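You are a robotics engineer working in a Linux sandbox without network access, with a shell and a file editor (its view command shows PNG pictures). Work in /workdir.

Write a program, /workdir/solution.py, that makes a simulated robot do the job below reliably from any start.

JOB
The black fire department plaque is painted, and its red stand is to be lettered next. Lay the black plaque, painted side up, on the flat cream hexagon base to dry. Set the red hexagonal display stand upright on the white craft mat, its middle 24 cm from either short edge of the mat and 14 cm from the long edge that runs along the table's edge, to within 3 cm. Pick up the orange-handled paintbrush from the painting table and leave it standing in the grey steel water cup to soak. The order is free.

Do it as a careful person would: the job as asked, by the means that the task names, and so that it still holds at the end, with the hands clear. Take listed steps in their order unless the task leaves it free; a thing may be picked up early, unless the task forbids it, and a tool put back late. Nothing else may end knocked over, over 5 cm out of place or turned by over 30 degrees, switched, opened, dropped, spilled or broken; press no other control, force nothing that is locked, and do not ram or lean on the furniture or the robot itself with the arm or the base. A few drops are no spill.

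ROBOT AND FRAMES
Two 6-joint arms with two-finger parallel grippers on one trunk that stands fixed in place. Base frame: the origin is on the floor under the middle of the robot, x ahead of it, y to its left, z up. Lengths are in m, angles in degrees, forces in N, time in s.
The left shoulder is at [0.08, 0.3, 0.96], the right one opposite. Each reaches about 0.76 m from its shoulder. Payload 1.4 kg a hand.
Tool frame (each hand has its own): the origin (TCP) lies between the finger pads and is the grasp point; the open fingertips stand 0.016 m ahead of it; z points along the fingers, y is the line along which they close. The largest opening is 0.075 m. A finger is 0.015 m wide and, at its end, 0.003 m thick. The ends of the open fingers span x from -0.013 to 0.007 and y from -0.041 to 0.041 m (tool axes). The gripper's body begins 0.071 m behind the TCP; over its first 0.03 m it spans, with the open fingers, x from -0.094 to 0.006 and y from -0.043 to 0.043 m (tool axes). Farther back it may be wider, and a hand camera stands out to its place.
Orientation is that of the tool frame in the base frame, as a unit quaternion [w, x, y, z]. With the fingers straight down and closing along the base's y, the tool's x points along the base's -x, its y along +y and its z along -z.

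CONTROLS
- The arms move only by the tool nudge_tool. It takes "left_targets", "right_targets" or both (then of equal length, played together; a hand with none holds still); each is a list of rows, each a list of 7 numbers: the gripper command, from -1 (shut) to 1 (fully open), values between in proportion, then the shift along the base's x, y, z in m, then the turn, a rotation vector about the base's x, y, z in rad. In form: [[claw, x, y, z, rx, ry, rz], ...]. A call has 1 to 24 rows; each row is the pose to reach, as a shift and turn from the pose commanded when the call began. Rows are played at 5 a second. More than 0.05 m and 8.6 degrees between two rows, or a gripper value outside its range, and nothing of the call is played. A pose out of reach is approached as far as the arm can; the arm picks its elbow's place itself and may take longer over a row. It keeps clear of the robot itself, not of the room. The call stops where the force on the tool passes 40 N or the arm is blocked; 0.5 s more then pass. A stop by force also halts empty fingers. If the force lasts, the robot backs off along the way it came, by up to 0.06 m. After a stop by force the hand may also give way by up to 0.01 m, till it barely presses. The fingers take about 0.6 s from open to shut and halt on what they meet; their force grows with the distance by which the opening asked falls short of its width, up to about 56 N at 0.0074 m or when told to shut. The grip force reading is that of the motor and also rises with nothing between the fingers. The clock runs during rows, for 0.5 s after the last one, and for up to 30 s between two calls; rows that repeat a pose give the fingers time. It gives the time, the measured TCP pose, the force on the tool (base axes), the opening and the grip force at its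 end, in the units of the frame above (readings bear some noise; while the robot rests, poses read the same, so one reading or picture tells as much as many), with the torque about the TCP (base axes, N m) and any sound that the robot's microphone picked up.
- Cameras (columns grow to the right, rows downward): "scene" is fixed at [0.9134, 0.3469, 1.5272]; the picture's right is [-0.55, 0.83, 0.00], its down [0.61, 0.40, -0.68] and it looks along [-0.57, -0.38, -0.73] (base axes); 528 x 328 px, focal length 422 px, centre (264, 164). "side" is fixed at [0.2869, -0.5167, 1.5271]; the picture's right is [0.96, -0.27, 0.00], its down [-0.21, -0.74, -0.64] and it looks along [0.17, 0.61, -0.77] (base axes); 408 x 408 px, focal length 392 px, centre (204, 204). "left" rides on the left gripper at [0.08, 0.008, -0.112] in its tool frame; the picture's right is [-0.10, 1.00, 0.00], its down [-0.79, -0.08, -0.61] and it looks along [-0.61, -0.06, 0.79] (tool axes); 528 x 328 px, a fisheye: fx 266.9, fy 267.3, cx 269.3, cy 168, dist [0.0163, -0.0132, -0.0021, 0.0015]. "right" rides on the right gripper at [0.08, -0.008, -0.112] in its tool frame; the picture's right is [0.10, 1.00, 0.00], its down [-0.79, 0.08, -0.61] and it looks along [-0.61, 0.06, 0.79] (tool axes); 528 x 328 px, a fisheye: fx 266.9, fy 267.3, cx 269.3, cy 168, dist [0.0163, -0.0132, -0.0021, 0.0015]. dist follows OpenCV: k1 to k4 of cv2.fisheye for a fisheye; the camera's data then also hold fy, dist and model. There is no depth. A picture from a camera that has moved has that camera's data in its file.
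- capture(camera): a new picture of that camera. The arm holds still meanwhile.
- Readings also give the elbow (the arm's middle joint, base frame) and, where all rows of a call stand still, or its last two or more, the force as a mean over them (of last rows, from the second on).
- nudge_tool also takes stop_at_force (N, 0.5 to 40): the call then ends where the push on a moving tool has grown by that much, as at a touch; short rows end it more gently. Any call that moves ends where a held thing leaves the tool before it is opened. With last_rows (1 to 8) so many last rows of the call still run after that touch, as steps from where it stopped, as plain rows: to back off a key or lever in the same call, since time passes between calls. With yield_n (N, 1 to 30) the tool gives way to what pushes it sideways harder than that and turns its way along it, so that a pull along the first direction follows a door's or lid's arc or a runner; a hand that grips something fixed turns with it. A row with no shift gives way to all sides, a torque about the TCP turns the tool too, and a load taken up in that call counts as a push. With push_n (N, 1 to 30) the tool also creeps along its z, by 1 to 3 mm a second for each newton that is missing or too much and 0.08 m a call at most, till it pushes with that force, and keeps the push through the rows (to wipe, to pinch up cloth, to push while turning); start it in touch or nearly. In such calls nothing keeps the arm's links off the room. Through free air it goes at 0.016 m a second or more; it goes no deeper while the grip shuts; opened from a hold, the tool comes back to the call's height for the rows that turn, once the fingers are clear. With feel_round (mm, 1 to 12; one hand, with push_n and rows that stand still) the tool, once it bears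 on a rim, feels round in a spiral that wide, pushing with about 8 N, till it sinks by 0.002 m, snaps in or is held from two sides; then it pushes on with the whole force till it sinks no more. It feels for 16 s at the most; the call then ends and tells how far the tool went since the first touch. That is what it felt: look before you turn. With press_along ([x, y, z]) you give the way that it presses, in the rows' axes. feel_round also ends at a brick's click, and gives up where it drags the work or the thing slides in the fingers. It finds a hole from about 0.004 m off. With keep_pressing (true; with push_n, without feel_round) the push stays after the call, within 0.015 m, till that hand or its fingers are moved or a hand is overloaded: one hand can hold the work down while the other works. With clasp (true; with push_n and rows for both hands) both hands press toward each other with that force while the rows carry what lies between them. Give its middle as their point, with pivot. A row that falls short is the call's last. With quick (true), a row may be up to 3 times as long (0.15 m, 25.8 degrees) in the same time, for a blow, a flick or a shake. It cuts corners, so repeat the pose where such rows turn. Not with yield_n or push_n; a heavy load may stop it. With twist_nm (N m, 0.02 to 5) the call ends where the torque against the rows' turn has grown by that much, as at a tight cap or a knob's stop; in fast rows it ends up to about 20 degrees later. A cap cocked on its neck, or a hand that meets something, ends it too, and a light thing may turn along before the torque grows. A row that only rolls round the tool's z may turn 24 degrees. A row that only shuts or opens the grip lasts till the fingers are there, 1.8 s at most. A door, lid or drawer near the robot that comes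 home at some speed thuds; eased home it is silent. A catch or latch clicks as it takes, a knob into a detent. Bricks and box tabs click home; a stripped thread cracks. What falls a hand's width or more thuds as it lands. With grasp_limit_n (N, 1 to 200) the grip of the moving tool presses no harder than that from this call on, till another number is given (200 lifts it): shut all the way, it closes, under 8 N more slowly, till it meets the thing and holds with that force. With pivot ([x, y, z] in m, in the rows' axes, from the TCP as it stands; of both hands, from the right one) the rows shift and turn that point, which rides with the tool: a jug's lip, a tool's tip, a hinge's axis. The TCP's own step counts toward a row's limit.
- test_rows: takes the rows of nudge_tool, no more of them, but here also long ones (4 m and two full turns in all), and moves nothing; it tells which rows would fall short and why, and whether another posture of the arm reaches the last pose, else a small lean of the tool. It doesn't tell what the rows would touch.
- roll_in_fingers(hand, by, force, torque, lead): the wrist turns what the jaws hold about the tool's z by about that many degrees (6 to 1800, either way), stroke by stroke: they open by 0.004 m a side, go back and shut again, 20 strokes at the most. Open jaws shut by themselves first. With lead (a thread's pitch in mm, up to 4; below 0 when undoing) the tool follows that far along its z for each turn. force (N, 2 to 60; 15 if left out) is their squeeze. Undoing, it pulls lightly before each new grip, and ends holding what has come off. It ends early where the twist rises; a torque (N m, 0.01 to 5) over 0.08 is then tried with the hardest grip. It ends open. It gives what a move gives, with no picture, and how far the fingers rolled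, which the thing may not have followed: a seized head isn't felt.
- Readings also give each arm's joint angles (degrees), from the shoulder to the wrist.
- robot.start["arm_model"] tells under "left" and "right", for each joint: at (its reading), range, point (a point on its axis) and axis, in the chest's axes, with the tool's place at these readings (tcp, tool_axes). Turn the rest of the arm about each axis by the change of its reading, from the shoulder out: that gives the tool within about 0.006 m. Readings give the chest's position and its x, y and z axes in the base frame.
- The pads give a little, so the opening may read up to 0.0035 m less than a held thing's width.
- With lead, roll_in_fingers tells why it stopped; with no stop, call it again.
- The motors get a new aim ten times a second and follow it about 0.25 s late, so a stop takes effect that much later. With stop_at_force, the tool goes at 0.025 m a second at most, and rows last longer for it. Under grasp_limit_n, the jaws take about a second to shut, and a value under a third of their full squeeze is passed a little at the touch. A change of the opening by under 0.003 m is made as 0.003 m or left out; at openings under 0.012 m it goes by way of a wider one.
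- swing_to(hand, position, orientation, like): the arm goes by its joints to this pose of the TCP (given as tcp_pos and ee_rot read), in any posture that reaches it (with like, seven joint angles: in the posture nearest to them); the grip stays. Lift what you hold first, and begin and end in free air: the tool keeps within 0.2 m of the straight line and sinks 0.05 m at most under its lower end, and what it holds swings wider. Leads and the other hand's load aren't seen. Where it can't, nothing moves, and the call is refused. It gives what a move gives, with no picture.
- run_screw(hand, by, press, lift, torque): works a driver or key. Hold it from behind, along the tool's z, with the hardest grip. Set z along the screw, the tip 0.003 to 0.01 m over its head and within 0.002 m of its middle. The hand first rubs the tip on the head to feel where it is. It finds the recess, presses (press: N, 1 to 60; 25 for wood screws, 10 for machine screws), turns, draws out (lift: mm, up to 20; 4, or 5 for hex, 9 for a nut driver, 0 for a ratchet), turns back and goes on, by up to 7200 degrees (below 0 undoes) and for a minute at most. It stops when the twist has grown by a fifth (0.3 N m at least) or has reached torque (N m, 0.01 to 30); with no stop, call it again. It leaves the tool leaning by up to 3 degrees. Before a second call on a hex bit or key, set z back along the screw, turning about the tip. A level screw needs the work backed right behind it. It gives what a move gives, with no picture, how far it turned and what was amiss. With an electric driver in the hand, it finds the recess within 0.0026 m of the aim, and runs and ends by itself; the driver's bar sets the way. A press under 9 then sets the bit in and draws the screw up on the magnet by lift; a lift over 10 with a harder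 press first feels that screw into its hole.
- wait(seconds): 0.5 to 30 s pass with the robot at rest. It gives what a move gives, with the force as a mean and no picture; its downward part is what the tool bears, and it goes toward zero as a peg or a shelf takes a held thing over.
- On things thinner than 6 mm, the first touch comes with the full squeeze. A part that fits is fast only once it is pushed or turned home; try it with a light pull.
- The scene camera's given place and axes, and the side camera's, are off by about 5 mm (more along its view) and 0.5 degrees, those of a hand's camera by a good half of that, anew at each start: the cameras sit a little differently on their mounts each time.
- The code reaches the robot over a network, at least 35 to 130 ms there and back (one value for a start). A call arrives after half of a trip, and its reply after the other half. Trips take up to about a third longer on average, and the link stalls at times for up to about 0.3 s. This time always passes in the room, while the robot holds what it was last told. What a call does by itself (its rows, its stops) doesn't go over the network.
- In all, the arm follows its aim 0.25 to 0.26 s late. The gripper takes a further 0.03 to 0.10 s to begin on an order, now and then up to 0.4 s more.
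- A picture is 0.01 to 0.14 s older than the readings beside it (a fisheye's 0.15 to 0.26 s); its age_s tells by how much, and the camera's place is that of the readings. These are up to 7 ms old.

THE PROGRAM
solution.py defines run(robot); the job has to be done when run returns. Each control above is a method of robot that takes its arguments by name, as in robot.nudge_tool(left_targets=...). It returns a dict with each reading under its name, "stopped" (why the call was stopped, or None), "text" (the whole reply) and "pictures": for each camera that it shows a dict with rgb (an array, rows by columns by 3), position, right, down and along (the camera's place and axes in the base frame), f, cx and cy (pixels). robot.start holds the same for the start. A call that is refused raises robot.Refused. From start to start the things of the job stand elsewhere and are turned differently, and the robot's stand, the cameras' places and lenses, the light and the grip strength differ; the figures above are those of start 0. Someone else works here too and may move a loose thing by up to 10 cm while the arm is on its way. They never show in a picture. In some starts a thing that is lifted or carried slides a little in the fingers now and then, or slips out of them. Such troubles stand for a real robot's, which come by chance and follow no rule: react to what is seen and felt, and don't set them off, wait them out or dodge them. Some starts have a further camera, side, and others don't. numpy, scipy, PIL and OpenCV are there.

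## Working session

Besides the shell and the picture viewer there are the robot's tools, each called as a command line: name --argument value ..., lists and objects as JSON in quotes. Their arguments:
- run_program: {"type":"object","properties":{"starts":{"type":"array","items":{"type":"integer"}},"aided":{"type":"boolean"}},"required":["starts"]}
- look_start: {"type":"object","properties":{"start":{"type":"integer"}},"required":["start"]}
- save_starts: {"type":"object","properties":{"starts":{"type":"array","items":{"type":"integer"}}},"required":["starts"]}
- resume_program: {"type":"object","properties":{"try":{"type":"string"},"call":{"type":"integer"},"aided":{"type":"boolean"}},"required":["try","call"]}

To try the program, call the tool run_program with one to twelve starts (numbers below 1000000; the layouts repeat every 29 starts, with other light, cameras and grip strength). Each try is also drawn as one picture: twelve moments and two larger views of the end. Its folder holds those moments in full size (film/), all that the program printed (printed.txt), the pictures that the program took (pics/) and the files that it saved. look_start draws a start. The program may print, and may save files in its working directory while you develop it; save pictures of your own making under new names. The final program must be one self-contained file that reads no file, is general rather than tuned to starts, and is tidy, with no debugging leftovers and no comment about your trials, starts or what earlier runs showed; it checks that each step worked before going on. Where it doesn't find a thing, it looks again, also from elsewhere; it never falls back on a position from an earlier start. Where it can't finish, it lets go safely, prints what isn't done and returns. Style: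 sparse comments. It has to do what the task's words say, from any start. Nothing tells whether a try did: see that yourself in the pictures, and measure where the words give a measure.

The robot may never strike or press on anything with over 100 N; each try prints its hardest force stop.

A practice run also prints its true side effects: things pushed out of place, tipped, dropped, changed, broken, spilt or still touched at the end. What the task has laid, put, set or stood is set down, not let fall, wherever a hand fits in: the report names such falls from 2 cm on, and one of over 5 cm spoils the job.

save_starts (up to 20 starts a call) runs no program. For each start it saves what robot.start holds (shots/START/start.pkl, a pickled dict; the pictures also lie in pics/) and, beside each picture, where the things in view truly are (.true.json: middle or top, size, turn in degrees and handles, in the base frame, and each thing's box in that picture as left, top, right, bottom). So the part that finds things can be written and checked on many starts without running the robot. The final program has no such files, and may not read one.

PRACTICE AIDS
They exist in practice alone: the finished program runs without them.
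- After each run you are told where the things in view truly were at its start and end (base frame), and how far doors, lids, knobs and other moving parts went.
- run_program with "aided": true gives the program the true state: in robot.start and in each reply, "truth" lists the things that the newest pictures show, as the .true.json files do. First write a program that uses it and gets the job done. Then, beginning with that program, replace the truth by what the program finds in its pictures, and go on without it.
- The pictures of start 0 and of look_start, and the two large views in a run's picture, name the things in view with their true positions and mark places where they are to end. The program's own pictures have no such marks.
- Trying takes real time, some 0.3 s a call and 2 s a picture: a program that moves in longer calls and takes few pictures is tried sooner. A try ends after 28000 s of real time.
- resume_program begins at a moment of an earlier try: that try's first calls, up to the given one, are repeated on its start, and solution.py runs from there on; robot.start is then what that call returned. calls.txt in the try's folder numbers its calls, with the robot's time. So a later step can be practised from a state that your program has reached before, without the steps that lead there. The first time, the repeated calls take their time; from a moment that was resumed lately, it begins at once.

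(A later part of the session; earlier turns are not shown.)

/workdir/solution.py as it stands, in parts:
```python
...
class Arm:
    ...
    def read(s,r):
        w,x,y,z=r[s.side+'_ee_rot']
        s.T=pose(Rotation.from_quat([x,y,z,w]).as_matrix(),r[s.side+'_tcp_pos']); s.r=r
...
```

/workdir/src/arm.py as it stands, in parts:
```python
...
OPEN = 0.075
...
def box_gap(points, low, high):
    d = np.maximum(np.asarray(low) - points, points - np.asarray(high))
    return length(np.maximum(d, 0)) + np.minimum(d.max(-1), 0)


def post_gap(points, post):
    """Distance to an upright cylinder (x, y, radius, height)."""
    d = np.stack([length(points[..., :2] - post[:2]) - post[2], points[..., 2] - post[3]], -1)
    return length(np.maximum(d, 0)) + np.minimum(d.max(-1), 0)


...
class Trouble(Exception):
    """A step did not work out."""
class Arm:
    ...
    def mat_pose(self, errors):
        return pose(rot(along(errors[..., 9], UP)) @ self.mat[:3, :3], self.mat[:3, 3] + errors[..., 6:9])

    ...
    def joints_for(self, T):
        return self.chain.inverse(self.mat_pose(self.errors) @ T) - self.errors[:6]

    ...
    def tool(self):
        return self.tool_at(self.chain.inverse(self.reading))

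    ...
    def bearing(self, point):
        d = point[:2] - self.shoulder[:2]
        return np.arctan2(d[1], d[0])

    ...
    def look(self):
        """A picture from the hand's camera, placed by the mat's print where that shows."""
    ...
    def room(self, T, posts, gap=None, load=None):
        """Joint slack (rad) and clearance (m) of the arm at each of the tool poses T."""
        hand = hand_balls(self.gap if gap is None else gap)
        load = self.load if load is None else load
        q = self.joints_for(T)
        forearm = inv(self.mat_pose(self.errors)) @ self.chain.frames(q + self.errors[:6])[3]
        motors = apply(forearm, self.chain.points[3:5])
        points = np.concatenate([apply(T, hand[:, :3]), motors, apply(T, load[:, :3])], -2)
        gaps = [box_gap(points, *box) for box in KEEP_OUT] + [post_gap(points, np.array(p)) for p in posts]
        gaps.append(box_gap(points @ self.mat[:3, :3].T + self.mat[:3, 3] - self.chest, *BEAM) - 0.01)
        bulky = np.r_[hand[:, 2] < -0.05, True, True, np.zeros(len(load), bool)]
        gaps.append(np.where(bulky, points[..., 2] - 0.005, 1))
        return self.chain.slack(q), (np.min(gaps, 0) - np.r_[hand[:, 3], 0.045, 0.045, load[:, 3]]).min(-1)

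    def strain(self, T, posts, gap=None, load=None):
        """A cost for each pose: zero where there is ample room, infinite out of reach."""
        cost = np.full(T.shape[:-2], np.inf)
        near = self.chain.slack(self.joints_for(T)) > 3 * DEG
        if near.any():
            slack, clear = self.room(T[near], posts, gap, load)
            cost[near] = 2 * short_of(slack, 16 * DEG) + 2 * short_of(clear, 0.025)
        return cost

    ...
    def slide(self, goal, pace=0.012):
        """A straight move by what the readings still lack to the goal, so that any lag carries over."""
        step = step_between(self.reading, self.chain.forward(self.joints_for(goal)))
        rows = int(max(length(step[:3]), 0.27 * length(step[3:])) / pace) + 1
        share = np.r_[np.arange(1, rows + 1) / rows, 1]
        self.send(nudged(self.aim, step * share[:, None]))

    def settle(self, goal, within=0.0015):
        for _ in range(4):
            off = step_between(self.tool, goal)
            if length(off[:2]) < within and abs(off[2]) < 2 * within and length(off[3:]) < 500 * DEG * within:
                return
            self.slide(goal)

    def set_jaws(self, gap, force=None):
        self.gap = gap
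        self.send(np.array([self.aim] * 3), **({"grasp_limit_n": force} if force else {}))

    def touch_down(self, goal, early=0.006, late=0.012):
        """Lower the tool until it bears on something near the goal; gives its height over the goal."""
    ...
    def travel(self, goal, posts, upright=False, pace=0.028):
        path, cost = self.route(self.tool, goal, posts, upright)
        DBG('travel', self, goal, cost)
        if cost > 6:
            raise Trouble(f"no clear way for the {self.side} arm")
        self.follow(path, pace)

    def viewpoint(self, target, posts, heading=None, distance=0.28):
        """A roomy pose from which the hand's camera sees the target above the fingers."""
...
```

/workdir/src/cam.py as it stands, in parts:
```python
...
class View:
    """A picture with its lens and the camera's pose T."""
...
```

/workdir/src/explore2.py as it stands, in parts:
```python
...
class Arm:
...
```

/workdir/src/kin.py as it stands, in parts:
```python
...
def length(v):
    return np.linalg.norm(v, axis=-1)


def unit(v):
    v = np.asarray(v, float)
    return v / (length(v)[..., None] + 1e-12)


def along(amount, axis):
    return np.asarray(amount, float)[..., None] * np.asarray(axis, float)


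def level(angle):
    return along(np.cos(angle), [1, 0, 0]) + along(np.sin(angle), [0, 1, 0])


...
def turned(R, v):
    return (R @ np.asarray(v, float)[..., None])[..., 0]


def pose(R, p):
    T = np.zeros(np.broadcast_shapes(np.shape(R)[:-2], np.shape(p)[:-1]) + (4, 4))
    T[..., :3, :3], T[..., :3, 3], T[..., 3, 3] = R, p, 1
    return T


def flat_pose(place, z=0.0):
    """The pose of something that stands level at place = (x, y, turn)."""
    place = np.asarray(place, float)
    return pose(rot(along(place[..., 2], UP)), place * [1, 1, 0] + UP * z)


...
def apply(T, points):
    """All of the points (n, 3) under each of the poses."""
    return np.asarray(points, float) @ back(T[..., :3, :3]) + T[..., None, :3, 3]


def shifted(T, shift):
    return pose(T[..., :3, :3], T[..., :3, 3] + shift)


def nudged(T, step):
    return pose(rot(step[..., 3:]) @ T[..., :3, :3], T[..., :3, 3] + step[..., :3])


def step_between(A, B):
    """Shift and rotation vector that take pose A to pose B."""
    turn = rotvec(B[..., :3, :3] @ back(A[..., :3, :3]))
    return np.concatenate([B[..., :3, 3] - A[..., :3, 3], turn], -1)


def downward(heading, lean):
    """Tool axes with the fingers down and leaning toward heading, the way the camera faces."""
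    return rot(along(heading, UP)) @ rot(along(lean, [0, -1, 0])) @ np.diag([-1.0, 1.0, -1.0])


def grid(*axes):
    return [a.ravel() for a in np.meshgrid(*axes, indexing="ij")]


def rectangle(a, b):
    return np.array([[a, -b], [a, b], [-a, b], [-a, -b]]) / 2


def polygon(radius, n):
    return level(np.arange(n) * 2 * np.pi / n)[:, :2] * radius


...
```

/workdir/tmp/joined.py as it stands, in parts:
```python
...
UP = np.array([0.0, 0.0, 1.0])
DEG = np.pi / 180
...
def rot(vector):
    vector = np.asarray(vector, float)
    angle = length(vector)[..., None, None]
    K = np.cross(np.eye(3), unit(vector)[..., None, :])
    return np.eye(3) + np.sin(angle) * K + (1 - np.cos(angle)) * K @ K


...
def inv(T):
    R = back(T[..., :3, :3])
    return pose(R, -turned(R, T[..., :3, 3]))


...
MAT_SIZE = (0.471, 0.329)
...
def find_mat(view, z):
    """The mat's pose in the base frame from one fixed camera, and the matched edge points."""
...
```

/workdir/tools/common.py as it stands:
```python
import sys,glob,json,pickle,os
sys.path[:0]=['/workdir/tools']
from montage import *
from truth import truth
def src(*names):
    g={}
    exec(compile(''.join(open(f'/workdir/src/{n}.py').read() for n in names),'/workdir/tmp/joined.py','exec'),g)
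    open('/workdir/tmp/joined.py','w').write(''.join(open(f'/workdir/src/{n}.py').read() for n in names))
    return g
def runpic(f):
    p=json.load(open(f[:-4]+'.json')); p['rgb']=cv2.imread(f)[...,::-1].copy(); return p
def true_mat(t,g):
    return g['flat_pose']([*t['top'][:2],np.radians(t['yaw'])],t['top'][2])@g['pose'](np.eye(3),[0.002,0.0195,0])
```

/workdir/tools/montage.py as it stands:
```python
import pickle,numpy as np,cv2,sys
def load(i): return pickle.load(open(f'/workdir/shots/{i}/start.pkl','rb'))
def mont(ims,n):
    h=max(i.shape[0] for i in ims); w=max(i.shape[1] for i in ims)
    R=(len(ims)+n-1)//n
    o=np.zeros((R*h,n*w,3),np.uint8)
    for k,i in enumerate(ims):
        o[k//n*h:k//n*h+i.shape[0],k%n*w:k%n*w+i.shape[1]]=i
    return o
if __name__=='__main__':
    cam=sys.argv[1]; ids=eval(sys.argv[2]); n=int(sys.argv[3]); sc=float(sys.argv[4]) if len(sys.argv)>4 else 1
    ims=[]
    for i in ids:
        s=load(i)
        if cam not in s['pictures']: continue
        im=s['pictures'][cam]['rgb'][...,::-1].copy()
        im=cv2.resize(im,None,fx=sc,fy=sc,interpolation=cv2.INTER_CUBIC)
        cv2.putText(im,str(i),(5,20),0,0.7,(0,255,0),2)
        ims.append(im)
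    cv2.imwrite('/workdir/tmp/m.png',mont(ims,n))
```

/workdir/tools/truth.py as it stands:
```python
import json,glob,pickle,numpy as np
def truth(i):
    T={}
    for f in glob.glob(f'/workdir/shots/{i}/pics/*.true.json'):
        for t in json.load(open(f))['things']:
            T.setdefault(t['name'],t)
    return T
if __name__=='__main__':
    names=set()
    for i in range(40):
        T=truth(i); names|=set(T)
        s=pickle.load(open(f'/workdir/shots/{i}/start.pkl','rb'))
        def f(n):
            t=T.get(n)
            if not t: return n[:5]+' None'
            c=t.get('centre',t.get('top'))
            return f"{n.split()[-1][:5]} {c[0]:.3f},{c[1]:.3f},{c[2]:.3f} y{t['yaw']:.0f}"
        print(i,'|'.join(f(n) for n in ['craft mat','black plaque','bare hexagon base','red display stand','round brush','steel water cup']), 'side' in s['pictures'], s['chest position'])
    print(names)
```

```bash
cd /workdir && cat > src/plan.py <<'E'


# ---------------------------------------------------------------- grasps and placings

PLAQUE = (0.061, 0.074, 0.004)
BASE_RADIUS, BASE_HEIGHT = 0.042, 0.014
STAND_RADIUS, STAND_FOOT, STAND_HEIGHT, STAND_GRIP = 0.051, 0.014, 0.075, 0.030
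BRUSH_LENGTH, BRUSH_RADIUS = 0.180, 0.0045
CUP_RADIUS, CUP_RIM = 0.041, 0.088
STAND_GOAL = np.array([0.0, 0.14 - MAT_SIZE[1] / 2])
APPROACH_GAP = {"plaque": OPEN, "stand": 0.062, "brush": 0.036}
LOADS = {
    "plaque": np.array([[x, y, 0.004, 0.004] for x, y in rectangle(*PLAQUE[:2])]),
    "stand": np.array([[x, y, 0.01, 0.01] for x, y in polygon(STAND_RADIUS - 0.008, 6)]),
    "brush": np.array([[x, 0, BRUSH_RADIUS, BRUSH_RADIUS] for x in np.linspace(-0.09, 0.09, 7)]),
}


def pinch(heading, lean, spot):
    """Tool poses whose finger ends rest on the surface at spot."""
    R = downward(heading, lean)
    ends = apply(pose(R, np.zeros(3)), FINGER_END)
    low = ends[..., 2].min(-1)
    share = np.maximum(0.004 - (ends[..., 2] - low[..., None]), 0.0005)
    middle = (ends * share[..., None]).sum(-2) / share.sum(-1)[..., None]
    return pose(R, spot - middle * [1, 1, 0] - along(low, UP))


def holds_for(name):
    """Ways to hold a thing, as tool poses in its own frame, and how awkward each one is."""
    if name == "brush":
        heading, lean, x = grid([0, np.pi], np.arange(-30, 41, 10) * DEG, [-0.04, -0.055])
        return pinch(heading, lean, along(x, [1, 0, 0])), 1.2 * lean ** 2 - 10 * (x + 0.04)
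    if name == "plaque":
        heading, lean = grid([np.pi / 2, -np.pi / 2], np.arange(-10, 41, 5) * DEG)
        return pinch(heading, lean, np.zeros(3)), 2 * lean ** 2
    heading, lean = grid([np.pi / 2, -np.pi / 2], np.arange(-10, 46, 5) * DEG)
    R = downward(heading, lean)
    return pose(R, 0.062 * UP - turned(R, [-0.005, 0, -0.004])), (lean - 10 * DEG) ** 2


def hover(T, height):
    """Above a grasp and a little behind it, where the camera sees the thing clear of the fingers."""
    behind = unit(np.cross(UP, T[..., :3, 1]))
    return shifted(T, height * (UP + 0.3 * behind))


def load_in_tool(name, hold):
    balls = LOADS[name]
    return np.column_stack([apply(inv(hold), balls[:, :3]), balls[:, 3]])


def level_placings(spot, z):
    turn = np.arange(0, 360, 10) * DEG
    return flat_pose(np.column_stack([np.tile(spot[:2], (len(turn), 1)), turn]), z)


def cup_placings(cup):
    """Poses of the brush with its tip on the cup's floor, and how awkward each one is."""
    slant, toward, spin = grid(np.array([8, 16, 23]) * DEG, np.arange(0, 360, 30) * DEG, np.arange(0, 360, 15) * DEG)
    R = rot(along(toward, UP)) @ rot(along(slant + np.pi / 2, [0, 1, 0])) @ rot(along(spin, [1, 0, 0]))
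    tip = np.array([*cup[:2], 0.003]) - level(toward) * (0.5 * CUP_RIM * np.tan(slant))[:, None]
    return pose(R, tip - turned(R, [BRUSH_LENGTH / 2, 0, BRUSH_RADIUS])), 8 * (slant - 16 * DEG) ** 2


def placing_costs(arm, name, hold, placings, posts, rise):
    T, gap = placings @ hold, APPROACH_GAP[name]
    cost = arm.strain(T, posts, gap, np.zeros((0, 4)))
    some = np.isfinite(cost)
    cost[some] += 0.5 * arm.strain(shifted(T[some], UP * rise), posts, gap, np.zeros((0, 4)))
    return cost


def grasp_costs(arm, name, T, posts):
    gap, empty = APPROACH_GAP[name], np.zeros((0, 4))
    return arm.strain(T, posts, gap, empty) + 0.5 * arm.strain(hover(T, 0.055), posts, gap, empty)


def plan_carry(arms, name, thing, placings, extra, posts, rise):
    """The cheapest (cost, arm, hold, placing) that takes the thing to one of the placings."""
    holds, awkward = holds_for(name)
    best = np.inf, None, None, None
    for arm in arms:
        first = grasp_costs(arm, name, thing @ holds, posts) + awkward
        for k in np.argsort(first):
            if first[k] >= best[0]:
                break
            swing = arm.joints_for(placings @ holds[k]) - arm.joints_for(thing @ holds[k])
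            cost = first[k] + extra + placing_costs(arm, name, holds[k], placings, posts, rise) + 0.05 * length(swing) ** 2
            if cost.min() < best[0]:
                best = cost.min(), arm, holds[k], placings[cost.argmin()]
    return best
E
cat > tmp/t.py <<'E'
import sys,time; sys.path.insert(0,'tools')
from common import *
G=src('kin','cam','mat','arm','plan'); globals().update(G)
np.set_printoptions(precision=0,suppress=True,linewidth=200)
class Fake: pass
N={'plaque':'black plaque','base':'bare hexagon base','stand':'red display stand','brush':'round brush','cup':'steel water cup'}
for i in range(29):
    r=Fake(); r.start=load(i); T=truth(i); M=true_mat(T['craft mat'],G)
    at={k:np.r_[apply(inv(M),[T[n]['centre']])[0,:2],np.radians(T[n]['yaw']-T['craft mat']['yaw'])] for k,n in N.items()}
    arms=[Arm(r,s,M) for s in ['left','right']]
    cup=[*at['cup'][:2],0.041,0.088]; st=[*at['stand'][:2],0.051,0.075]; o=[]; t0=time.time()
    for name,pl,ex,posts,rise in [('plaque',level_placings(at['base'],0.014),0,[cup,st],0.03),('stand',level_placings(STAND_GOAL,0),0,[cup],0.03),('brush',*cup_placings(at['cup']),[cup,[*STAND_GOAL,0.051,0.075]],0.11)]:
        c,arm,h,p=plan_carry(arms,name,flat_pose(at[name]),pl,ex,posts,rise)
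        if arm is None: o.append(name+' NONE'); continue
        g=flat_pose(at[name])@h; lean=np.degrees(np.arcsin(-g[2,0]))
        a,b=arm.room(g,posts,APPROACH_GAP[name]),arm.room(p@h,posts,APPROACH_GAP[name])
        o.append(f"{name} {c:.2f} {arm.side[0]} lean{lean:.0f} ({a[0]*57:.0f},{a[1]*1e3:.0f})({b[0]*57:.0f},{b[1]*1e3:.0f})"+(f" {np.degrees(arm.joints_for(p@h))} {'A' if h[0,0]<0 else 'B'}" if name=='brush' else ''))
    print(i,' | '.join(o),round(time.time()-t0,1))
E
python3 tmp/t.py
```

```text
0 plaque 0.11 l lean-5 (43,49)(19,23) | stand 0.24 l lean35 (49,22)(46,56) | brush 0.72 l lean-10 (29,14)(33,22) [ 39.  64.  59. -16. 125.  26.] B 0.2
1 plaque 0.70 l lean30 (52,49)(21,38) | stand 0.24 l lean35 (42,24)(60,77) | brush 1.94 r lean10 (30,5)(21,25) [ 28.  33. 111.  32. 147. -94.] A 0.1
2 plaque 0.17 l lean15 (48,53)(24,24) | stand 0.20 l lean35 (47,25)(49,77) | brush 0.53 r lean20 (66,44)(20,22) [-13.  63.  57.  40.  32.  89.] A 0.1
3 plaque 0.10 l lean-0 (45,52)(33,25) | stand 0.21 l lean35 (46,26)(46,57) | brush 6.87 l lean20 (13,-4)(7,-2) [ 45.  90.  32. -43.  86. -13.] B 0.1
4 plaque 0.27 l lean20 (37,43)(37,26) | stand 0.24 l lean35 (45,22)(46,56) | brush 0.82 r lean20 (59,14)(33,21) [  0.  57.  85. -48.  46.  -3.] B 0.2
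5 plaque 0.42 l lean25 (49,51)(23,29) | stand 0.13 l lean30 (51,25)(50,89) | brush 0.75 r lean30 (63,45)(18,23) [-16.  61.  62.  34.  30.  89.] A 0.1
6 plaque 0.10 l lean-5 (43,49)(25,22) | stand 0.27 l lean35 (46,21)(42,32) | brush 0.73 l lean-20 (28,15)(44,44) [ 48.  49.  70.   2.  85. -16.] B 0.2
7 plaque 0.16 l lean-5 (46,26)(25,22) | stand 0.27 l lean35 (46,21)(42,32) | brush 0.29 l lean-10 (31,24)(34,22) [ 50.  70.  60. -38.  96. -14.] B 0.1
8 plaque 0.06 l lean-0 (21,46)(16,46) | stand 0.24 l lean35 (45,22)(46,56) | brush 0.53 r lean20 (58,50)(13,22) [ -4.  52.  82.  15.  36. 105.] A 0.1
9 plaque 0.47 l lean25 (64,51)(29,24) | stand 0.25 l lean35 (47,21)(48,77) | brush 0.37 l lean-0 (21,27)(21,20) [ 44.  77.  46. -34. 119.  16.] B 0.2
10 plaque 0.09 l lean-10 (39,46)(29,23) | stand 0.24 l lean35 (49,22)(46,57) | brush 0.40 l lean-0 (24,33)(54,32) [ 40.  50.  80. -24.  85.  -1.] B 0.1
11 plaque 0.35 l lean20 (68,34)(37,26) | stand 2.53 l lean10 (52,-1)(48,94) | brush NONE 0.1
12 plaque 0.60 l lean30 (56,49)(26,38) | stand 0.21 l lean35 (51,24)(53,77) | brush 2.77 r lean10 (28,1)(15,45) [ -4.  44. 102. -44.  27. -15.] B 0.1
13 plaque 0.53 l lean25 (57,51)(17,23) | stand 0.13 l lean30 (55,25)(56,89) | brush 0.36 r lean10 (28,22)(29,31) [ -4.  50.  94. -45.  41.  -7.] B 0.1
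14 plaque 0.28 l lean20 (38,52)(37,26) | stand 0.21 l lean35 (45,27)(46,56) | brush 6.87 r lean20 (16,-8)(8,21) [ -6.  69.  57.  12.  25. 110.] A 0.1
15 plaque 0.60 l lean30 (17,49)(50,26) | stand 0.24 l lean35 (45,22)(46,57) | brush 0.53 r lean20 (58,35)(13,24) [  18.   59.   64.   30.  139. -105.] A 0.2
16 plaque 0.10 l lean-5 (47,49)(25,22) | stand 0.27 l lean35 (46,21)(42,33) | brush 4.23 l lean20 (35,-9)(23,21) [ 47.  75.  49. -30.  92.   0.] B 0.1
17 plaque 0.03 l lean-0 (36,52)(31,25) | stand 0.21 l lean35 (47,24)(49,48) | brush 0.34 r lean20 (64,25)(20,27) [ 26.  54.  74.  36. 148. -95.] A 0.1
18 plaque 0.31 l lean20 (26,52)(29,25) | stand 0.25 l lean35 (47,21)(48,77) | brush 0.34 l lean-10 (26,23)(21,22) [ 42.  76.  46. -31. 116.  15.] B 0.2
19 plaque 0.05 l lean-0 (52,52)(33,25) | stand 2.29 l lean15 (50,0)(55,93) | brush 0.18 l lean-10 (28,36)(47,24) [ 39.  47.  82. -11.  59. -24.] B 0.1
20 plaque 0.44 l lean25 (59,51)(29,23) | stand 0.25 l lean35 (45,21)(46,77) | brush 4.05 r lean30 (52,-5)(17,20) [ 17.  63.  60.  38. 151. -86.] A 0.1
21 plaque 0.75 l lean25 (57,23)(30,22) | stand 0.20 l lean35 (49,27)(49,48) | brush 0.52 r lean20 (39,24)(28,21) [  9.  49. 104. -59.  84.  -0.] B 0.1
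22 plaque 0.23 l lean-5 (41,49)(19,23) | stand 0.24 l lean35 (49,22)(46,56) | brush 1.58 r lean30 (17,21)(13,12) [ -4.  57.  97. -75.  42.   8.] B 0.1
23 plaque 0.25 l lean5 (44,53)(22,18) | stand 0.24 l lean35 (45,22)(46,57) | brush 6.46 r lean20 (16,-8)(12,22) [ -3.  67.  52.  28.  37. 106.] A 0.1
24 plaque 0.14 l lean-5 (30,49)(22,23) | stand 0.24 l lean35 (45,22)(46,56) | brush 0.28 l lean-10 (20,46)(34,28) [ 51.  66.  59. -26.  99. -15.] B 0.2
25 plaque 0.50 l lean25 (66,51)(30,24) | stand 0.25 l lean35 (46,21)(45,77) | brush 8.29 r lean40 (15,-5)(8,-8) [ 14.  82.  57. -80. 145. -26.] B 0.1
26 plaque 0.63 l lean20 (43,41)(18,23) | stand 0.24 l lean35 (45,22)(46,56) | brush 2.02 r lean20 (28,4)(24,25) [ -2.  56.  93. -64.  44.   4.] B 0.1
27 plaque 0.03 l lean-0 (51,43)(32,28) | stand 0.24 l lean35 (49,22)(46,56) | brush 0.21 l lean-0 (32,52)(27,22) [ 45.  72.  53. -31. 106. -14.] B 0.2
28 plaque 0.74 l lean30 (38,49)(26,23) | stand 0.20 l lean35 (50,24)(53,77) | brush 1.71 r lean30 (21,25)(10,12) [ -2.  54. 103. -78.  43.   8.] B 0.1
```

```bash
cd /workdir && python3 - <<'E'
s=open('src/plan.py').read()
s=s.replace('''def holds_for(name):''','''def holds_for(name, relay=False):''')
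s=s.replace('''[-0.04, -0.055])
        return pinch(heading, lean, along(x, [1, 0, 0])), 1.2 * lean ** 2 - 10 * (x + 0.04)''','''[0, 0.025, -0.025, -0.05] if relay else [-0.04, -0.055])
        return pinch(heading, lean, along(x, [1, 0, 0])), 1.2 * lean ** 2 + 6 * abs(x - x[0])''')
s=s.replace('''def plan_carry(arms, name, thing, placings, extra, posts, rise):''','''def plan_carry(arms, name, thing, placings, extra, posts, rise, relay=False):''').replace('holds, awkward = holds_for(name)\n    best','holds, awkward = holds_for(name, relay)\n    best')
s=s.replace('''def level_placings(spot, z):
    turn = np.arange(0, 360, 10) * DEG
    return flat_pose(np.column_stack([np.tile(spot[:2], (len(turn), 1)), turn]), z)
''','''def level_placings(spot, z):
    return flat_pose(np.column_stack(grid(spot[0], spot[1], np.arange(0, 360, 10) * DEG)), z)
''')
s+='''

def relay_placings(arms, cup, posts):
    """Places on the mat's free middle for the brush, each with the cost of going on to the cup."""
    placings = flat_pose(np.column_stack(grid(np.arange(0, 0.15, 0.035), np.arange(-0.09, 0.04, 0.03), np.arange(0, 360, 20) * DEG)))
    points = apply(placings, LOADS["brush"][:, :3])
    inside = -box_gap(points[..., :2], [-0.07, -0.16], [0.215, 0.16])
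    placings = placings[np.min([inside] + [post_gap(points, np.array(p)) for p in posts], (0, 2)) > 0.015]
    onward, (ends, extra) = np.full(len(placings), np.inf), cup_placings(cup)
    for arm in arms:
        for hold, awkward in zip(*holds_for("brush")):
            last = (placing_costs(arm, "brush", hold, ends, posts, CUP_RISE) + extra).min()
            if last < 3:
                onward = np.minimum(onward, last + awkward + grasp_costs(arm, "brush", placings @ hold, posts))
    return placings, onward
'''
s=s.replace("CUP_RADIUS, CUP_RIM = 0.041, 0.088","CUP_RADIUS, CUP_RIM, CUP_RISE = 0.041, 0.088, 0.11").replace('"stand": 0.062, "brush"','"stand": 0.058, "brush"')
open('src/plan.py','w').write(s)
s=open('src/arm.py').read()
s=s.replace("np.r_[hand[:, 2] < -0.05, True, True, np.zeros(len(load), bool)]","np.r_[hand[:, 2] < -0.05, np.ones(2 + len(load), bool)]")
s=s.replace('''    def strain(self''','''    def as_posts(self, T):
        """The arm at tool pose T as upright cylinders, for the other arm to keep clear of."""
        frames = inv(self.mat_pose(self.errors)) @ np.array(self.chain.frames(self.joints_for(T)))
        elbow, wrist = (apply(frames[k], self.chain.points[k:k + 1])[0] for k in (2, 3))
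        hand = apply(T, [[0, 0, -0.01], [-0.044, 0, -0.08], [-0.044, 0, -0.16], [0.06, 0, -0.115]])
        return [[x, y, 0.075, z + 0.07] for x, y, z in [elbow, (elbow + wrist) / 2, wrist, *hand]]

    def strain(self''')
open('src/arm.py','w').write(s)
E
cat > src/job.py <<'E'


# ---------------------------------------------------------------- the job

GRIP_FORCE = {"plaque": 25, "stand": 18, "brush": 25}
HELD_WIDTH = {"plaque": (0.055, 0.065), "stand": (0.022, 0.036), "brush": (0.0015, 0.011)}
BULK = {"plaque": (0.045, 0.004), "base": (BASE_RADIUS, 0.018), "stand": (STAND_RADIUS, STAND_HEIGHT), "cup": (CUP_RADIUS, CUP_RIM)}


class Job:
    def __init__(self, robot):
        self.robot, self.at = robot, {}
        self.fixed = [c for c in ("scene", "side") if c in robot.start["pictures"]]
        self.mat, self.fixed_poses = self.place_mat()
        self.arms = [Arm(robot, side, self.mat) for side in ("left", "right")]

    def place_mat(self):
        for z in TABLE_HEIGHTS:
            fits = {c: find_mat(View(self.robot.start["pictures"][c]), z) for c in self.fixed}
            fits = {c: fit for c, fit in fits.items() if fit[2] > 220}
            if fits:
                mats = np.array([fit[0] for fit in fits.values()])
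                return nudged(mats[0], step_between(mats[0], mats).mean(0)), {c: fit[1] for c, fit in fits.items()}
        raise Trouble("the mat is not to be seen")

    def fixed_views(self):
        views = []
        for camera, T in self.fixed_poses.items():
            views.append(View(self.robot.capture(camera=camera)["pictures"][camera]))
            views[-1].T = T
            DBG('fixed', camera, views[-1])
        return views

    def posts(self, *but):
        return [[*self.at[name][:2], *BULK[name]] for name in BULK if name in self.at and name not in but]

    def other(self, arm):
        return self.arms[arm is self.arms[0]]

    def park(self, arm):
        rest = inv(self.mat) @ pose(downward(0, 0), arm.chain.points[0] * [1, 1, 0] + arm.chest * UP + [0.22, 0, 0.03])
        if length(step_between(arm.tool, rest)) > 0.1:
            arm.travel(rest, self.posts())

    def rise(self, arm, height=0.06):
        arm.slide(shifted(arm.tool, UP * height), 0.02)

    def survey(self):
        views = self.fixed_views()
        for arm in self.arms:
            self.rise(arm)
        for arm, targets in zip(self.arms, [[(0.0, 0.03), (0.05, 0.08), (-0.02, 0.08)], [(0.12, -0.02), (0.1, 0.0), (0.25, -0.04)]]):
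            for target, turn in zip(targets, (0, 0.7, -0.5) if arm.side == 'right' else (0, 0.5, 1.3)):
                target = np.array([*target, 0])
                tall = [[0, 0, 2, 0.1]]
                arm.travel(arm.viewpoint(target, tall, arm.bearing(target) + turn, 0.32), tall)
                views.append(arm.look())
            arm.travel(inv(self.mat) @ pose(downward(0, 0), arm.chain.points[0] * [1, 1, 0] + arm.chest * UP + [0.22, 0, 0.03]), tall)
        for name in ("plaque", "base", "stand", "brush", "cup"):
            self.see(name, views)

    def pick(self, name, plan):
        """Plan, look from above, plan again if the thing has moved, and grip it."""
        for _ in range(5):
            cost, arm, hold, placing = plan()
            DBG('plan', name, cost, arm, hold, placing)
            if arm is None:
                raise Trouble(f"the {name} is out of reach")
            planned = self.at[name]
            self.park(self.other(arm))
            arm.gap = APPROACH_GAP[name]
            arm.travel(hover(flat_pose(planned) @ hold, 0.06), self.posts())
            self.see(name, [arm.look()])
            if length(self.at[name][:2] - planned[:2]) > 0.015:
                continue
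            arm.slide(hover(flat_pose(self.at[name]) @ hold, 0.028))
            self.see(name, [arm.look()])
            if length(self.at[name][:2] - planned[:2]) < 0.015:
                break
            self.rise(arm, 0.04)
        else:
            raise Trouble(f"the {name} keeps moving")
        grasp = flat_pose(self.at[name]) @ hold
        arm.slide(shifted(grasp, UP * 0.022))
        arm.slide(shifted(grasp, UP * 0.012))
        arm.settle(shifted(grasp, UP * 0.011))
        if name == "stand":
            arm.slide(grasp)
        else:
            DBG('say', 'touch', arm.touch_down(grasp))
        DBG('at', arm, grasp)
        arm.set_jaws(0, GRIP_FORCE[name])
        hold = inv(flat_pose(self.at[name])) @ arm.tool
        DBG('say', 'opening', arm.opening)
        self.check_hold(arm, name)
        arm.load = load_in_tool(name, hold)
        arm.slide(shifted(grasp, UP * 0.035), 0.008)
        self.check_hold(arm, name)
        arm.look()
        return arm, hold, placing

    def check_hold(self, arm, name):
        if not HELD_WIDTH[name][0] < arm.opening < HELD_WIDTH[name][1]:
            raise Trouble(f"the {name} is not in the fingers")

    def put_down(self, arm, name, hold, placing):
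        goal = placing @ hold
        arm.slide(shifted(goal, UP * 0.015))
        arm.settle(shifted(goal, UP * 0.013), 0.002)
        self.check_hold(arm, name)
        DBG('say', 'touch', arm.touch_down(goal))
        DBG('at', arm, goal)
        arm.set_jaws(min(OPEN, arm.opening + 0.008))
        arm.set_jaws(APPROACH_GAP[name])
        arm.load = arm.load[:0]

    def carry_level(self, name, plan):
        arm, hold, placing = self.pick(name, plan)
        arm.travel(shifted(placing @ hold, UP * 0.028), self.posts(name, "base"), True, 0.018)
        self.check_hold(arm, name)
        view = arm.look()
        if name == "plaque":
            self.see("base", [view])
            placing[:2, 3] = self.at["base"][:2]
        self.put_down(arm, name, hold, placing)
        arm.slide(shifted(arm.tool, UP * 0.02), 0.008)
        arm.slide(hover(arm.tool, 0.045))
        self.see(name, [arm.look()])

    def lay_plaque(self):
        self.carry_level("plaque", lambda: plan_carry(self.arms, "plaque", flat_pose(self.at["plaque"]), level_placings(self.at["base"], BASE_HEIGHT), 0, self.posts("plaque", "base"), 0.03))

    def set_stand(self):
        self.carry_level("stand", lambda: plan_carry(self.arms, "stand", flat_pose(self.at["stand"]), level_placings(STAND_GOAL, 0), 0, self.posts("stand"), 0.03))

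    def soak_brush(self):
        def direct():
            return plan_carry(self.arms, "brush", flat_pose(self.at["brush"]), *cup_placings(self.at["cup"]), self.posts(), CUP_RISE)

        def relay():
            return plan_carry(self.arms, "brush", flat_pose(self.at["brush"]), *relay_placings(self.arms, self.at["cup"], self.posts()), self.posts(), 0.03, True)

        if direct()[0] > 1.2 and relay()[0] < direct()[0] + 0.5:
            self.carry_level("brush", relay)
        arm, hold, placing = self.pick("brush", direct)
        cup = self.at["cup"]
        above = shifted(placing @ hold, UP * CUP_RISE)
        watcher = self.other(arm)
        busy = self.posts() + arm.as_posts(arm.tool) + arm.as_posts(above)
        arm.travel(above, self.posts(), False, 0.018)
        self.check_hold(arm, "brush")
        busy = self.posts() + arm.as_posts(above) + arm.as_posts(placing @ hold)
        watcher.travel(watcher.viewpoint(np.array([*cup[:2], 0.1]), busy, None, 0.3), busy)
        self.see("cup", [watcher.look(), arm.look()] + self.fixed_views())
        placing[:2, 3] += self.at["cup"][:2] - cup[:2]
        arm.travel(shifted(placing @ hold, UP * CUP_RISE), self.posts(), False, 0.018)
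        arm.settle(shifted(placing @ hold, UP * CUP_RISE), 0.003)
        arm.slide(shifted(placing @ hold, UP * 0.05))
        self.put_down(arm, "brush", hold, placing)
        watcher.look()
        arm.slide(shifted(arm.tool, -0.05 * arm.tool[:3, 2] + 0.01 * UP), 0.01)
        self.at["brush"] = self.at["cup"]
        BULK["brush"] = (0.08, 0.17)
        self.rise(arm, 0.07)
        self.see("brush", [watcher.look()] + self.fixed_views())
        self.park(watcher)
        self.park(arm)


def run(robot):
    robot = Spy(robot)
    job = Job(robot)
    DBG('job', job)
    try:
        job.survey()
        for step in (job.lay_plaque, job.soak_brush, job.set_stand):
            try:
                step()
            except Trouble as trouble:
                print("TROUBLE", trouble)
                for arm in job.arms:
                    arm.look()
                    arm.set_jaws(0.05 if arm.gap < 0.05 and arm.opening < 0.04 else OPEN)
                    arm.load = arm.load[:0]
                    job.rise(arm, 0.03)
        for arm in job.arms:
            job.park(arm)
        job.fixed_views()
    finally:
        DBG('end')
E
cat > src/dbg.py <<'E'


import pickle
np.set_printoptions(precision=1, suppress=True, linewidth=200)
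NAMES = {'plaque': 'black plaque', 'base': 'bare hexagon base', 'stand': 'red display stand', 'brush': 'round brush', 'cup': 'steel water cup'}
STATE = {'views': [], 'truth': {}, 'M': None, 'label': 'survey', 't': 0, 'n': 0}
SC = np.array([1e3] * 3 + [57.3] * 3)


def take_truth(reply):
    things = reply.get('truth') or []
    if isinstance(things, dict):
        things = things.get('things', [])
    T = {t['name']: t for t in things}
    if STATE['M'] is None and 'craft mat' in T:
        t = T['craft mat']
        STATE['M'] = flat_pose([*t['top'][:2], t['yaw'] * DEG], t['top'][2]) @ pose(np.eye(3), [0.002, 0.0195, 0])
        STATE['yaw'] = t['yaw']
    STATE['fresh'] = []
    for k, n in NAMES.items():
        if n in T and 'centre' in T[n] and STATE['M'] is not None:
            p = apply(inv(STATE['M']), [T[n]['centre']])[0]
            new = np.r_[p[:2], (T[n]['yaw'] - STATE['yaw']) * DEG, p[2], T[n].get('tilt', 0)]
            old = STATE['truth'].get(k)
            if old is not None and (length((new - old)[[0, 1, 3]]) > 0.003 or abs(new[4] - old[4]) > 2):
                print(f'      truth: {k} now', new * [1e3, 1e3, 57.3, 1e3, 1], 'was', old * [1e3, 1e3, 57.3, 1e3, 1])
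            STATE['truth'][k] = new
            STATE['fresh'].append(k)


class Spy:
    def __init__(self, robot):
        self.robot, self.start = robot, robot.start
        self.Refused = robot.Refused
        take_truth(robot.start)

    def capture(self, **k):
        r = self.robot.capture(**k)
        STATE['n'] += 1
        take_truth(r)
        return r

    def __getattr__(self, name):
        def call(**k):
            r = getattr(self.robot, name)(**k)
            STATE['n'] += 1
            STATE['t'] = r.get('time_s', STATE['t'])
            return r
        return call


def keep(view, **more):
    STATE['views'].append(dict(jpg=cv2.imencode('.png', view.rgb.astype(np.uint8))[1], f=view.f, c=view.c, dist=view.dist, T=view.T, told=view.told, free=cv2.imencode('.png', view.free.astype(np.uint8))[1],
                               truth=dict(STATE['truth']), fresh=list(STATE['fresh']), label=STATE['label'], n=STATE['n'], **more))


def DBG(kind, *a):
    tag = f"[{STATE['n']} {STATE['t']:.0f}s]"
    if kind == 'look':
        arm, view, q, guess, fit, in_sight = a
        print(tag, f'look#{len(STATE["views"])}', arm.side[0], 'placed' if view.placed else 'NOT', f'{fit[1]:.0f}/{in_sight:.0f}', 'innov', step_between(guess, fit[0]) * SC, 'res', step_between(view.T, fit[0]) * SC)
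        keep(view, cam=arm.side, fit=fit, q=q, tool=arm.tool, opening=arm.opening, errors=arm.errors.copy(), mount=arm.mount, placed=view.placed)
    elif kind == 'fixed':
        keep(a[1], cam=a[0])
    elif kind == 'send':
        arm, reply, off, n = a
        f = reply[arm.side + '_contact_force']
        extra = {k: v for k, v in reply.items() if 'sound' in k or 'heard' in k}
        if reply['stopped'] or length(off[:3]) > 0.014 or length(np.array(f)) > 12 or extra:
            print(tag, 'send', arm.side[0], n, off * SC, f, reply['stopped'], extra)
    elif kind == 'travel':
        if a[2] > 0.5:
            print(tag, 'travel', a[0].side[0], a[1][:3, 3] * 1e3, 'cost', round(a[2], 2))
    elif kind == 'plan':
        name, cost, arm, hold, placing = a
        STATE['label'] = name
        print(tag, 'PLAN', name, round(cost, 2), *([arm.side, 'lean', round(np.degrees(np.arcsin(-hold[2, 0]))), 'A' if hold[0, 0] < 0 else 'B', 'to', placing[:3, 3] * 1e3] if arm else []))
    elif kind == 'at':
        print(tag, 'at goal', step_between(a[1], a[0].tool) * SC)
    elif kind == 'say':
        print(tag, *[round(x * 1e3, 1) if isinstance(x, float) else x for x in a])
    elif kind == 'job':
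        STATE['job'] = a[0]
    elif kind == 'end':
        for arm in STATE['job'].arms:
            print(arm.side, arm.errors * np.r_[[57.3] * 6, [1e3] * 3, 57.3, SC])
        pickle.dump(dict(views=STATE['views'], mat=STATE['job'].mat, M=STATE['M']), open('views.pkl', 'wb'))
E
cat > src/aided.py <<'E'


def see_truth(self, name, views):
    self.at[name] = STATE['truth'][name][:3].copy()
Job.see = see_truth
E
cat src/{kin,cam,mat,arm,plan,job,dbg,aided}.py > solution.py && python3 -c "import ast;ast.parse(open('solution.py').read())"
```

```text
(no output)
```

run_program --starts '[0]' --aided true

```text
start 0: the program ran to its end; ended at 113 s after 89 calls; force stops 0; side effects: none; picture: runs/005_start0/film.png
truly, at the start (base frame, m): black plaque middle [0.379, 0.163, 0.764], turned -155.0 degrees; bare hexagon base middle [0.523, 0.198, 0.769], turned -45.0 degrees; red display stand middle [0.43, 0.329, 0.799], turned -36.0 degrees; craft mat top [0.375, 0.163, 0.762], turned -45.0 degrees; round brush middle [0.502, 0.072, 0.766], turned 51.0 degrees; steel water cup middle [0.657, -0.101, 0.805], turned -142.0 degrees; crumpled paper towel middle [0.318, 0.397, 0.772], its own corners [[0.335, 0.375, 0.77], [0.342, 0.408, 0.769], [0.3, 0.417, 0.764], [0.295, 0.387, 0.769]], 57% lying open; paint palette middle [0.28, 0.28, 0.767], turned -24.0 degrees; nozzle cap middle [0.58, 0.309, 0.891], turned -100.0 degrees; bottle cap middle [0.551, 0.387, 0.831], turned -129.0 degrees; monkey bust middle [0.462, 0.45, 0.806], turned -45.0 degrees; bottle cap middle [0.576, 0.268, 0.824], turned -133.0 degrees; used paper towel middle [0.364, 0.461, 0.772], its own corners [[0.397, 0.453, 0.767], [0.369, 0.492, 0.773], [0.339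, 0.479, 0.763], [0.353, 0.433, 0.766]], 71% lying open; water squeeze bottle middle [0.58, 0.309, 0.819], turned -100.0 degrees; thinner bottle middle [0.551, 0.387, 0.794], turned -129.0 degrees; black bottle cap middle [0.427, 0.466, 0.766], turned -45.0 degrees
truly, at the end (base frame, m): black plaque middle [0.42, 0.128, 0.764], turned -156.0 degrees; bare hexagon base middle [0.523, 0.198, 0.769], turned -45.0 degrees; red display stand middle [0.372, 0.165, 0.802], turned -68.0 degrees; craft mat top [0.375, 0.163, 0.762], turned -45.0 degrees; round brush middle [0.502, 0.072, 0.766], turned 51.0 degrees; steel water cup middle [0.657, -0.101, 0.805], turned -142.0 degrees; paint palette middle [0.28, 0.28, 0.767], turned -24.0 degrees; crumpled paper towel middle [0.318, 0.397, 0.772], its own corners [[0.335, 0.375, 0.77], [0.342, 0.408, 0.769], [0.3, 0.417, 0.764], [0.295, 0.387, 0.769]], 57% lying open; used paper towel middle [0.364, 0.461, 0.772], its own corners [[0.397, 0.453, 0.767], [0.369, 0.492, 0.773], [0.339, 0.479, 0.763], [0.353, 0.433, 0.766]], 71% lying open; monkey bust middle [0.462, 0.45, 0.806], turned -45.0 degrees; black bottle cap middle [0.427, 0.466, 0.766], turned -45.0 degrees; nozzle cap middle [0.58, 0.309, 0.891], turned -100.0 degrees; bottle cap middle [0.551, 0.387, 0.831], turned -129.0 degrees; rescue worker figure middle [0.431, 0.525, 0.792], turned -45.0 degrees; bottle cap middle [0.576, 0.268, 0.824], turned -133.0 degrees; explorer figure middle [0.519, 0.432, 0.791], turned -45.0 degrees
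 0.1] [-0.7, 0.7, -0.3] stopped in row 6 (left hand): the held thing left the tool; the commanded pose is now the measured one {}
TROUBLE the left arm was stopped: stopped in row 6 (left hand): the held thing left the tool; the commanded pose is now the measured one
      truth: plaque now [  54.6  -12.4 -111.     2.     0. ] was [  62.3  -13.1 -110.     2.     0. ]
[38 51s] look#12 l placed 252/350 innov [ 0.8 -1.  -0.1  0.1  0.1 -0.2] res [ 0.4 -0.4 -0.1  0.1  0.1 -0.1]
[41 53s] look#13 r placed 340/603 innov [ 1.3  6.3  5.1  1.   0.2 -0.3] res [ 0.2  4.5  3.   0.6 -0.  -0.1]
[43 56s] PLAN brush 0.7 left lean -30 B to [382.4 -17.4  90.1]
[45 60s] look#14 l placed 356/539 innov [-0.8  2.5 -3.   0.1  0.5  0.3] res [ 0.2  0.1 -1.6  0.2  0.2  0.1]
[47 61s] look#15 l placed 355/487 innov [ 0.3  0.7 -0.9  0.2  0.2  0.1] res [ 0.1  0.2 -0.7  0.2  0.1  0.1]
[56 70s] touch 10.9
[56 70s] at goal [ 1.9  0.1 10.9 -0.2 -0.7 -0. ]
[57 73s] opening 0.0
TROUBLE the brush is not in the fingers
[58 73s] look#16 l placed 346/456 innov [ 0.2 -1.1 -1.4  0.2  0.1 -0.1] res [ 0.1 -0.5 -1.   0.2  0.1 -0.1]
[61 76s] look#17 r placed 321/635 innov [ 0.4  4.   0.6  0.8  0.  -0.1] res [-0.5  1.1 -0.4  0.3 -0.1 -0. ]
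[63 78s] send r 3 [  1.8  -2.1 -18.7  -0.6  -0.2  -0.4] [-2.8, 0.9, -3.6] None {}
[63 78s] PLAN stand 0.23 left lean 35 A to [  0.  -24.5   0. ]
[66 87s] look#18 l placed 76/140 innov [ 1.  -1.7  0.5  0.1 -0.4 -0.4] res [-0.3 -1.1  0.9  0.  -0.2 -0.3]
[68 88s] look#19 l placed 101/176 innov [ 0.1 -2.   1.1  0.  -0.2 -0.4] res [-0.2 -0.9  0.9 -0.  -0.2 -0.3]
[72 92s] at goal [-0.3 -0.7 -0.3  0.1 -0.1 -0.1]
[73 96s] opening 30.6
      truth: stand now [-87.6 133.9   8.   67.    2. ] was [-80.5 136.8   9.   37.    0. ]
[75 97s] look#20 l placed 91/172 innov [-0.6 -0.2  0.9 -0.1 -0.1 -0.1] res [-0.2 -0.1  0.7 -0.1 -0.1 -0.1]
      truth: stand now [ -7.7 -23.7 -20.   66.    0. ] was [-87.6 133.9   8.   67.    2. ]
[77 100s] look#21 l placed 286/531 innov [-0.   2.2  0.8 -0.2  0.2  0.1] res [ 0.1  0.8  0.6 -0.1  0.1  0.1]
[81 105s] touch 4.8
[81 105s] at goal [ 1.4  1.2  4.8  0.5 -0.2 -0.3]
      truth: stand now [ -5.5 -20.2 -23.   40.    4. ] was [ -7.7 -23.7 -20.   66.    0. ]
[86 111s] look#22 l placed 356/559 innov [-0.3  1.   0.  -0.   0.1  0. ] res [-0.2  0.7  0.1 -0.1  0.1  0. ]
left [ -0.    0.2   0.2  -4.   -0.6  -5.6   8.1   7.7 -10.1  -0.3  -0.1  -2.9  -0.3  -0.1   0.4   0.1]
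right [-0.   0.6 -0.1 -1.7 -0.5 -2.7 -2.7  5.2 -5.4  0.   2.2  3.3 -2.9  0.1 -0.3 -0.1]
```

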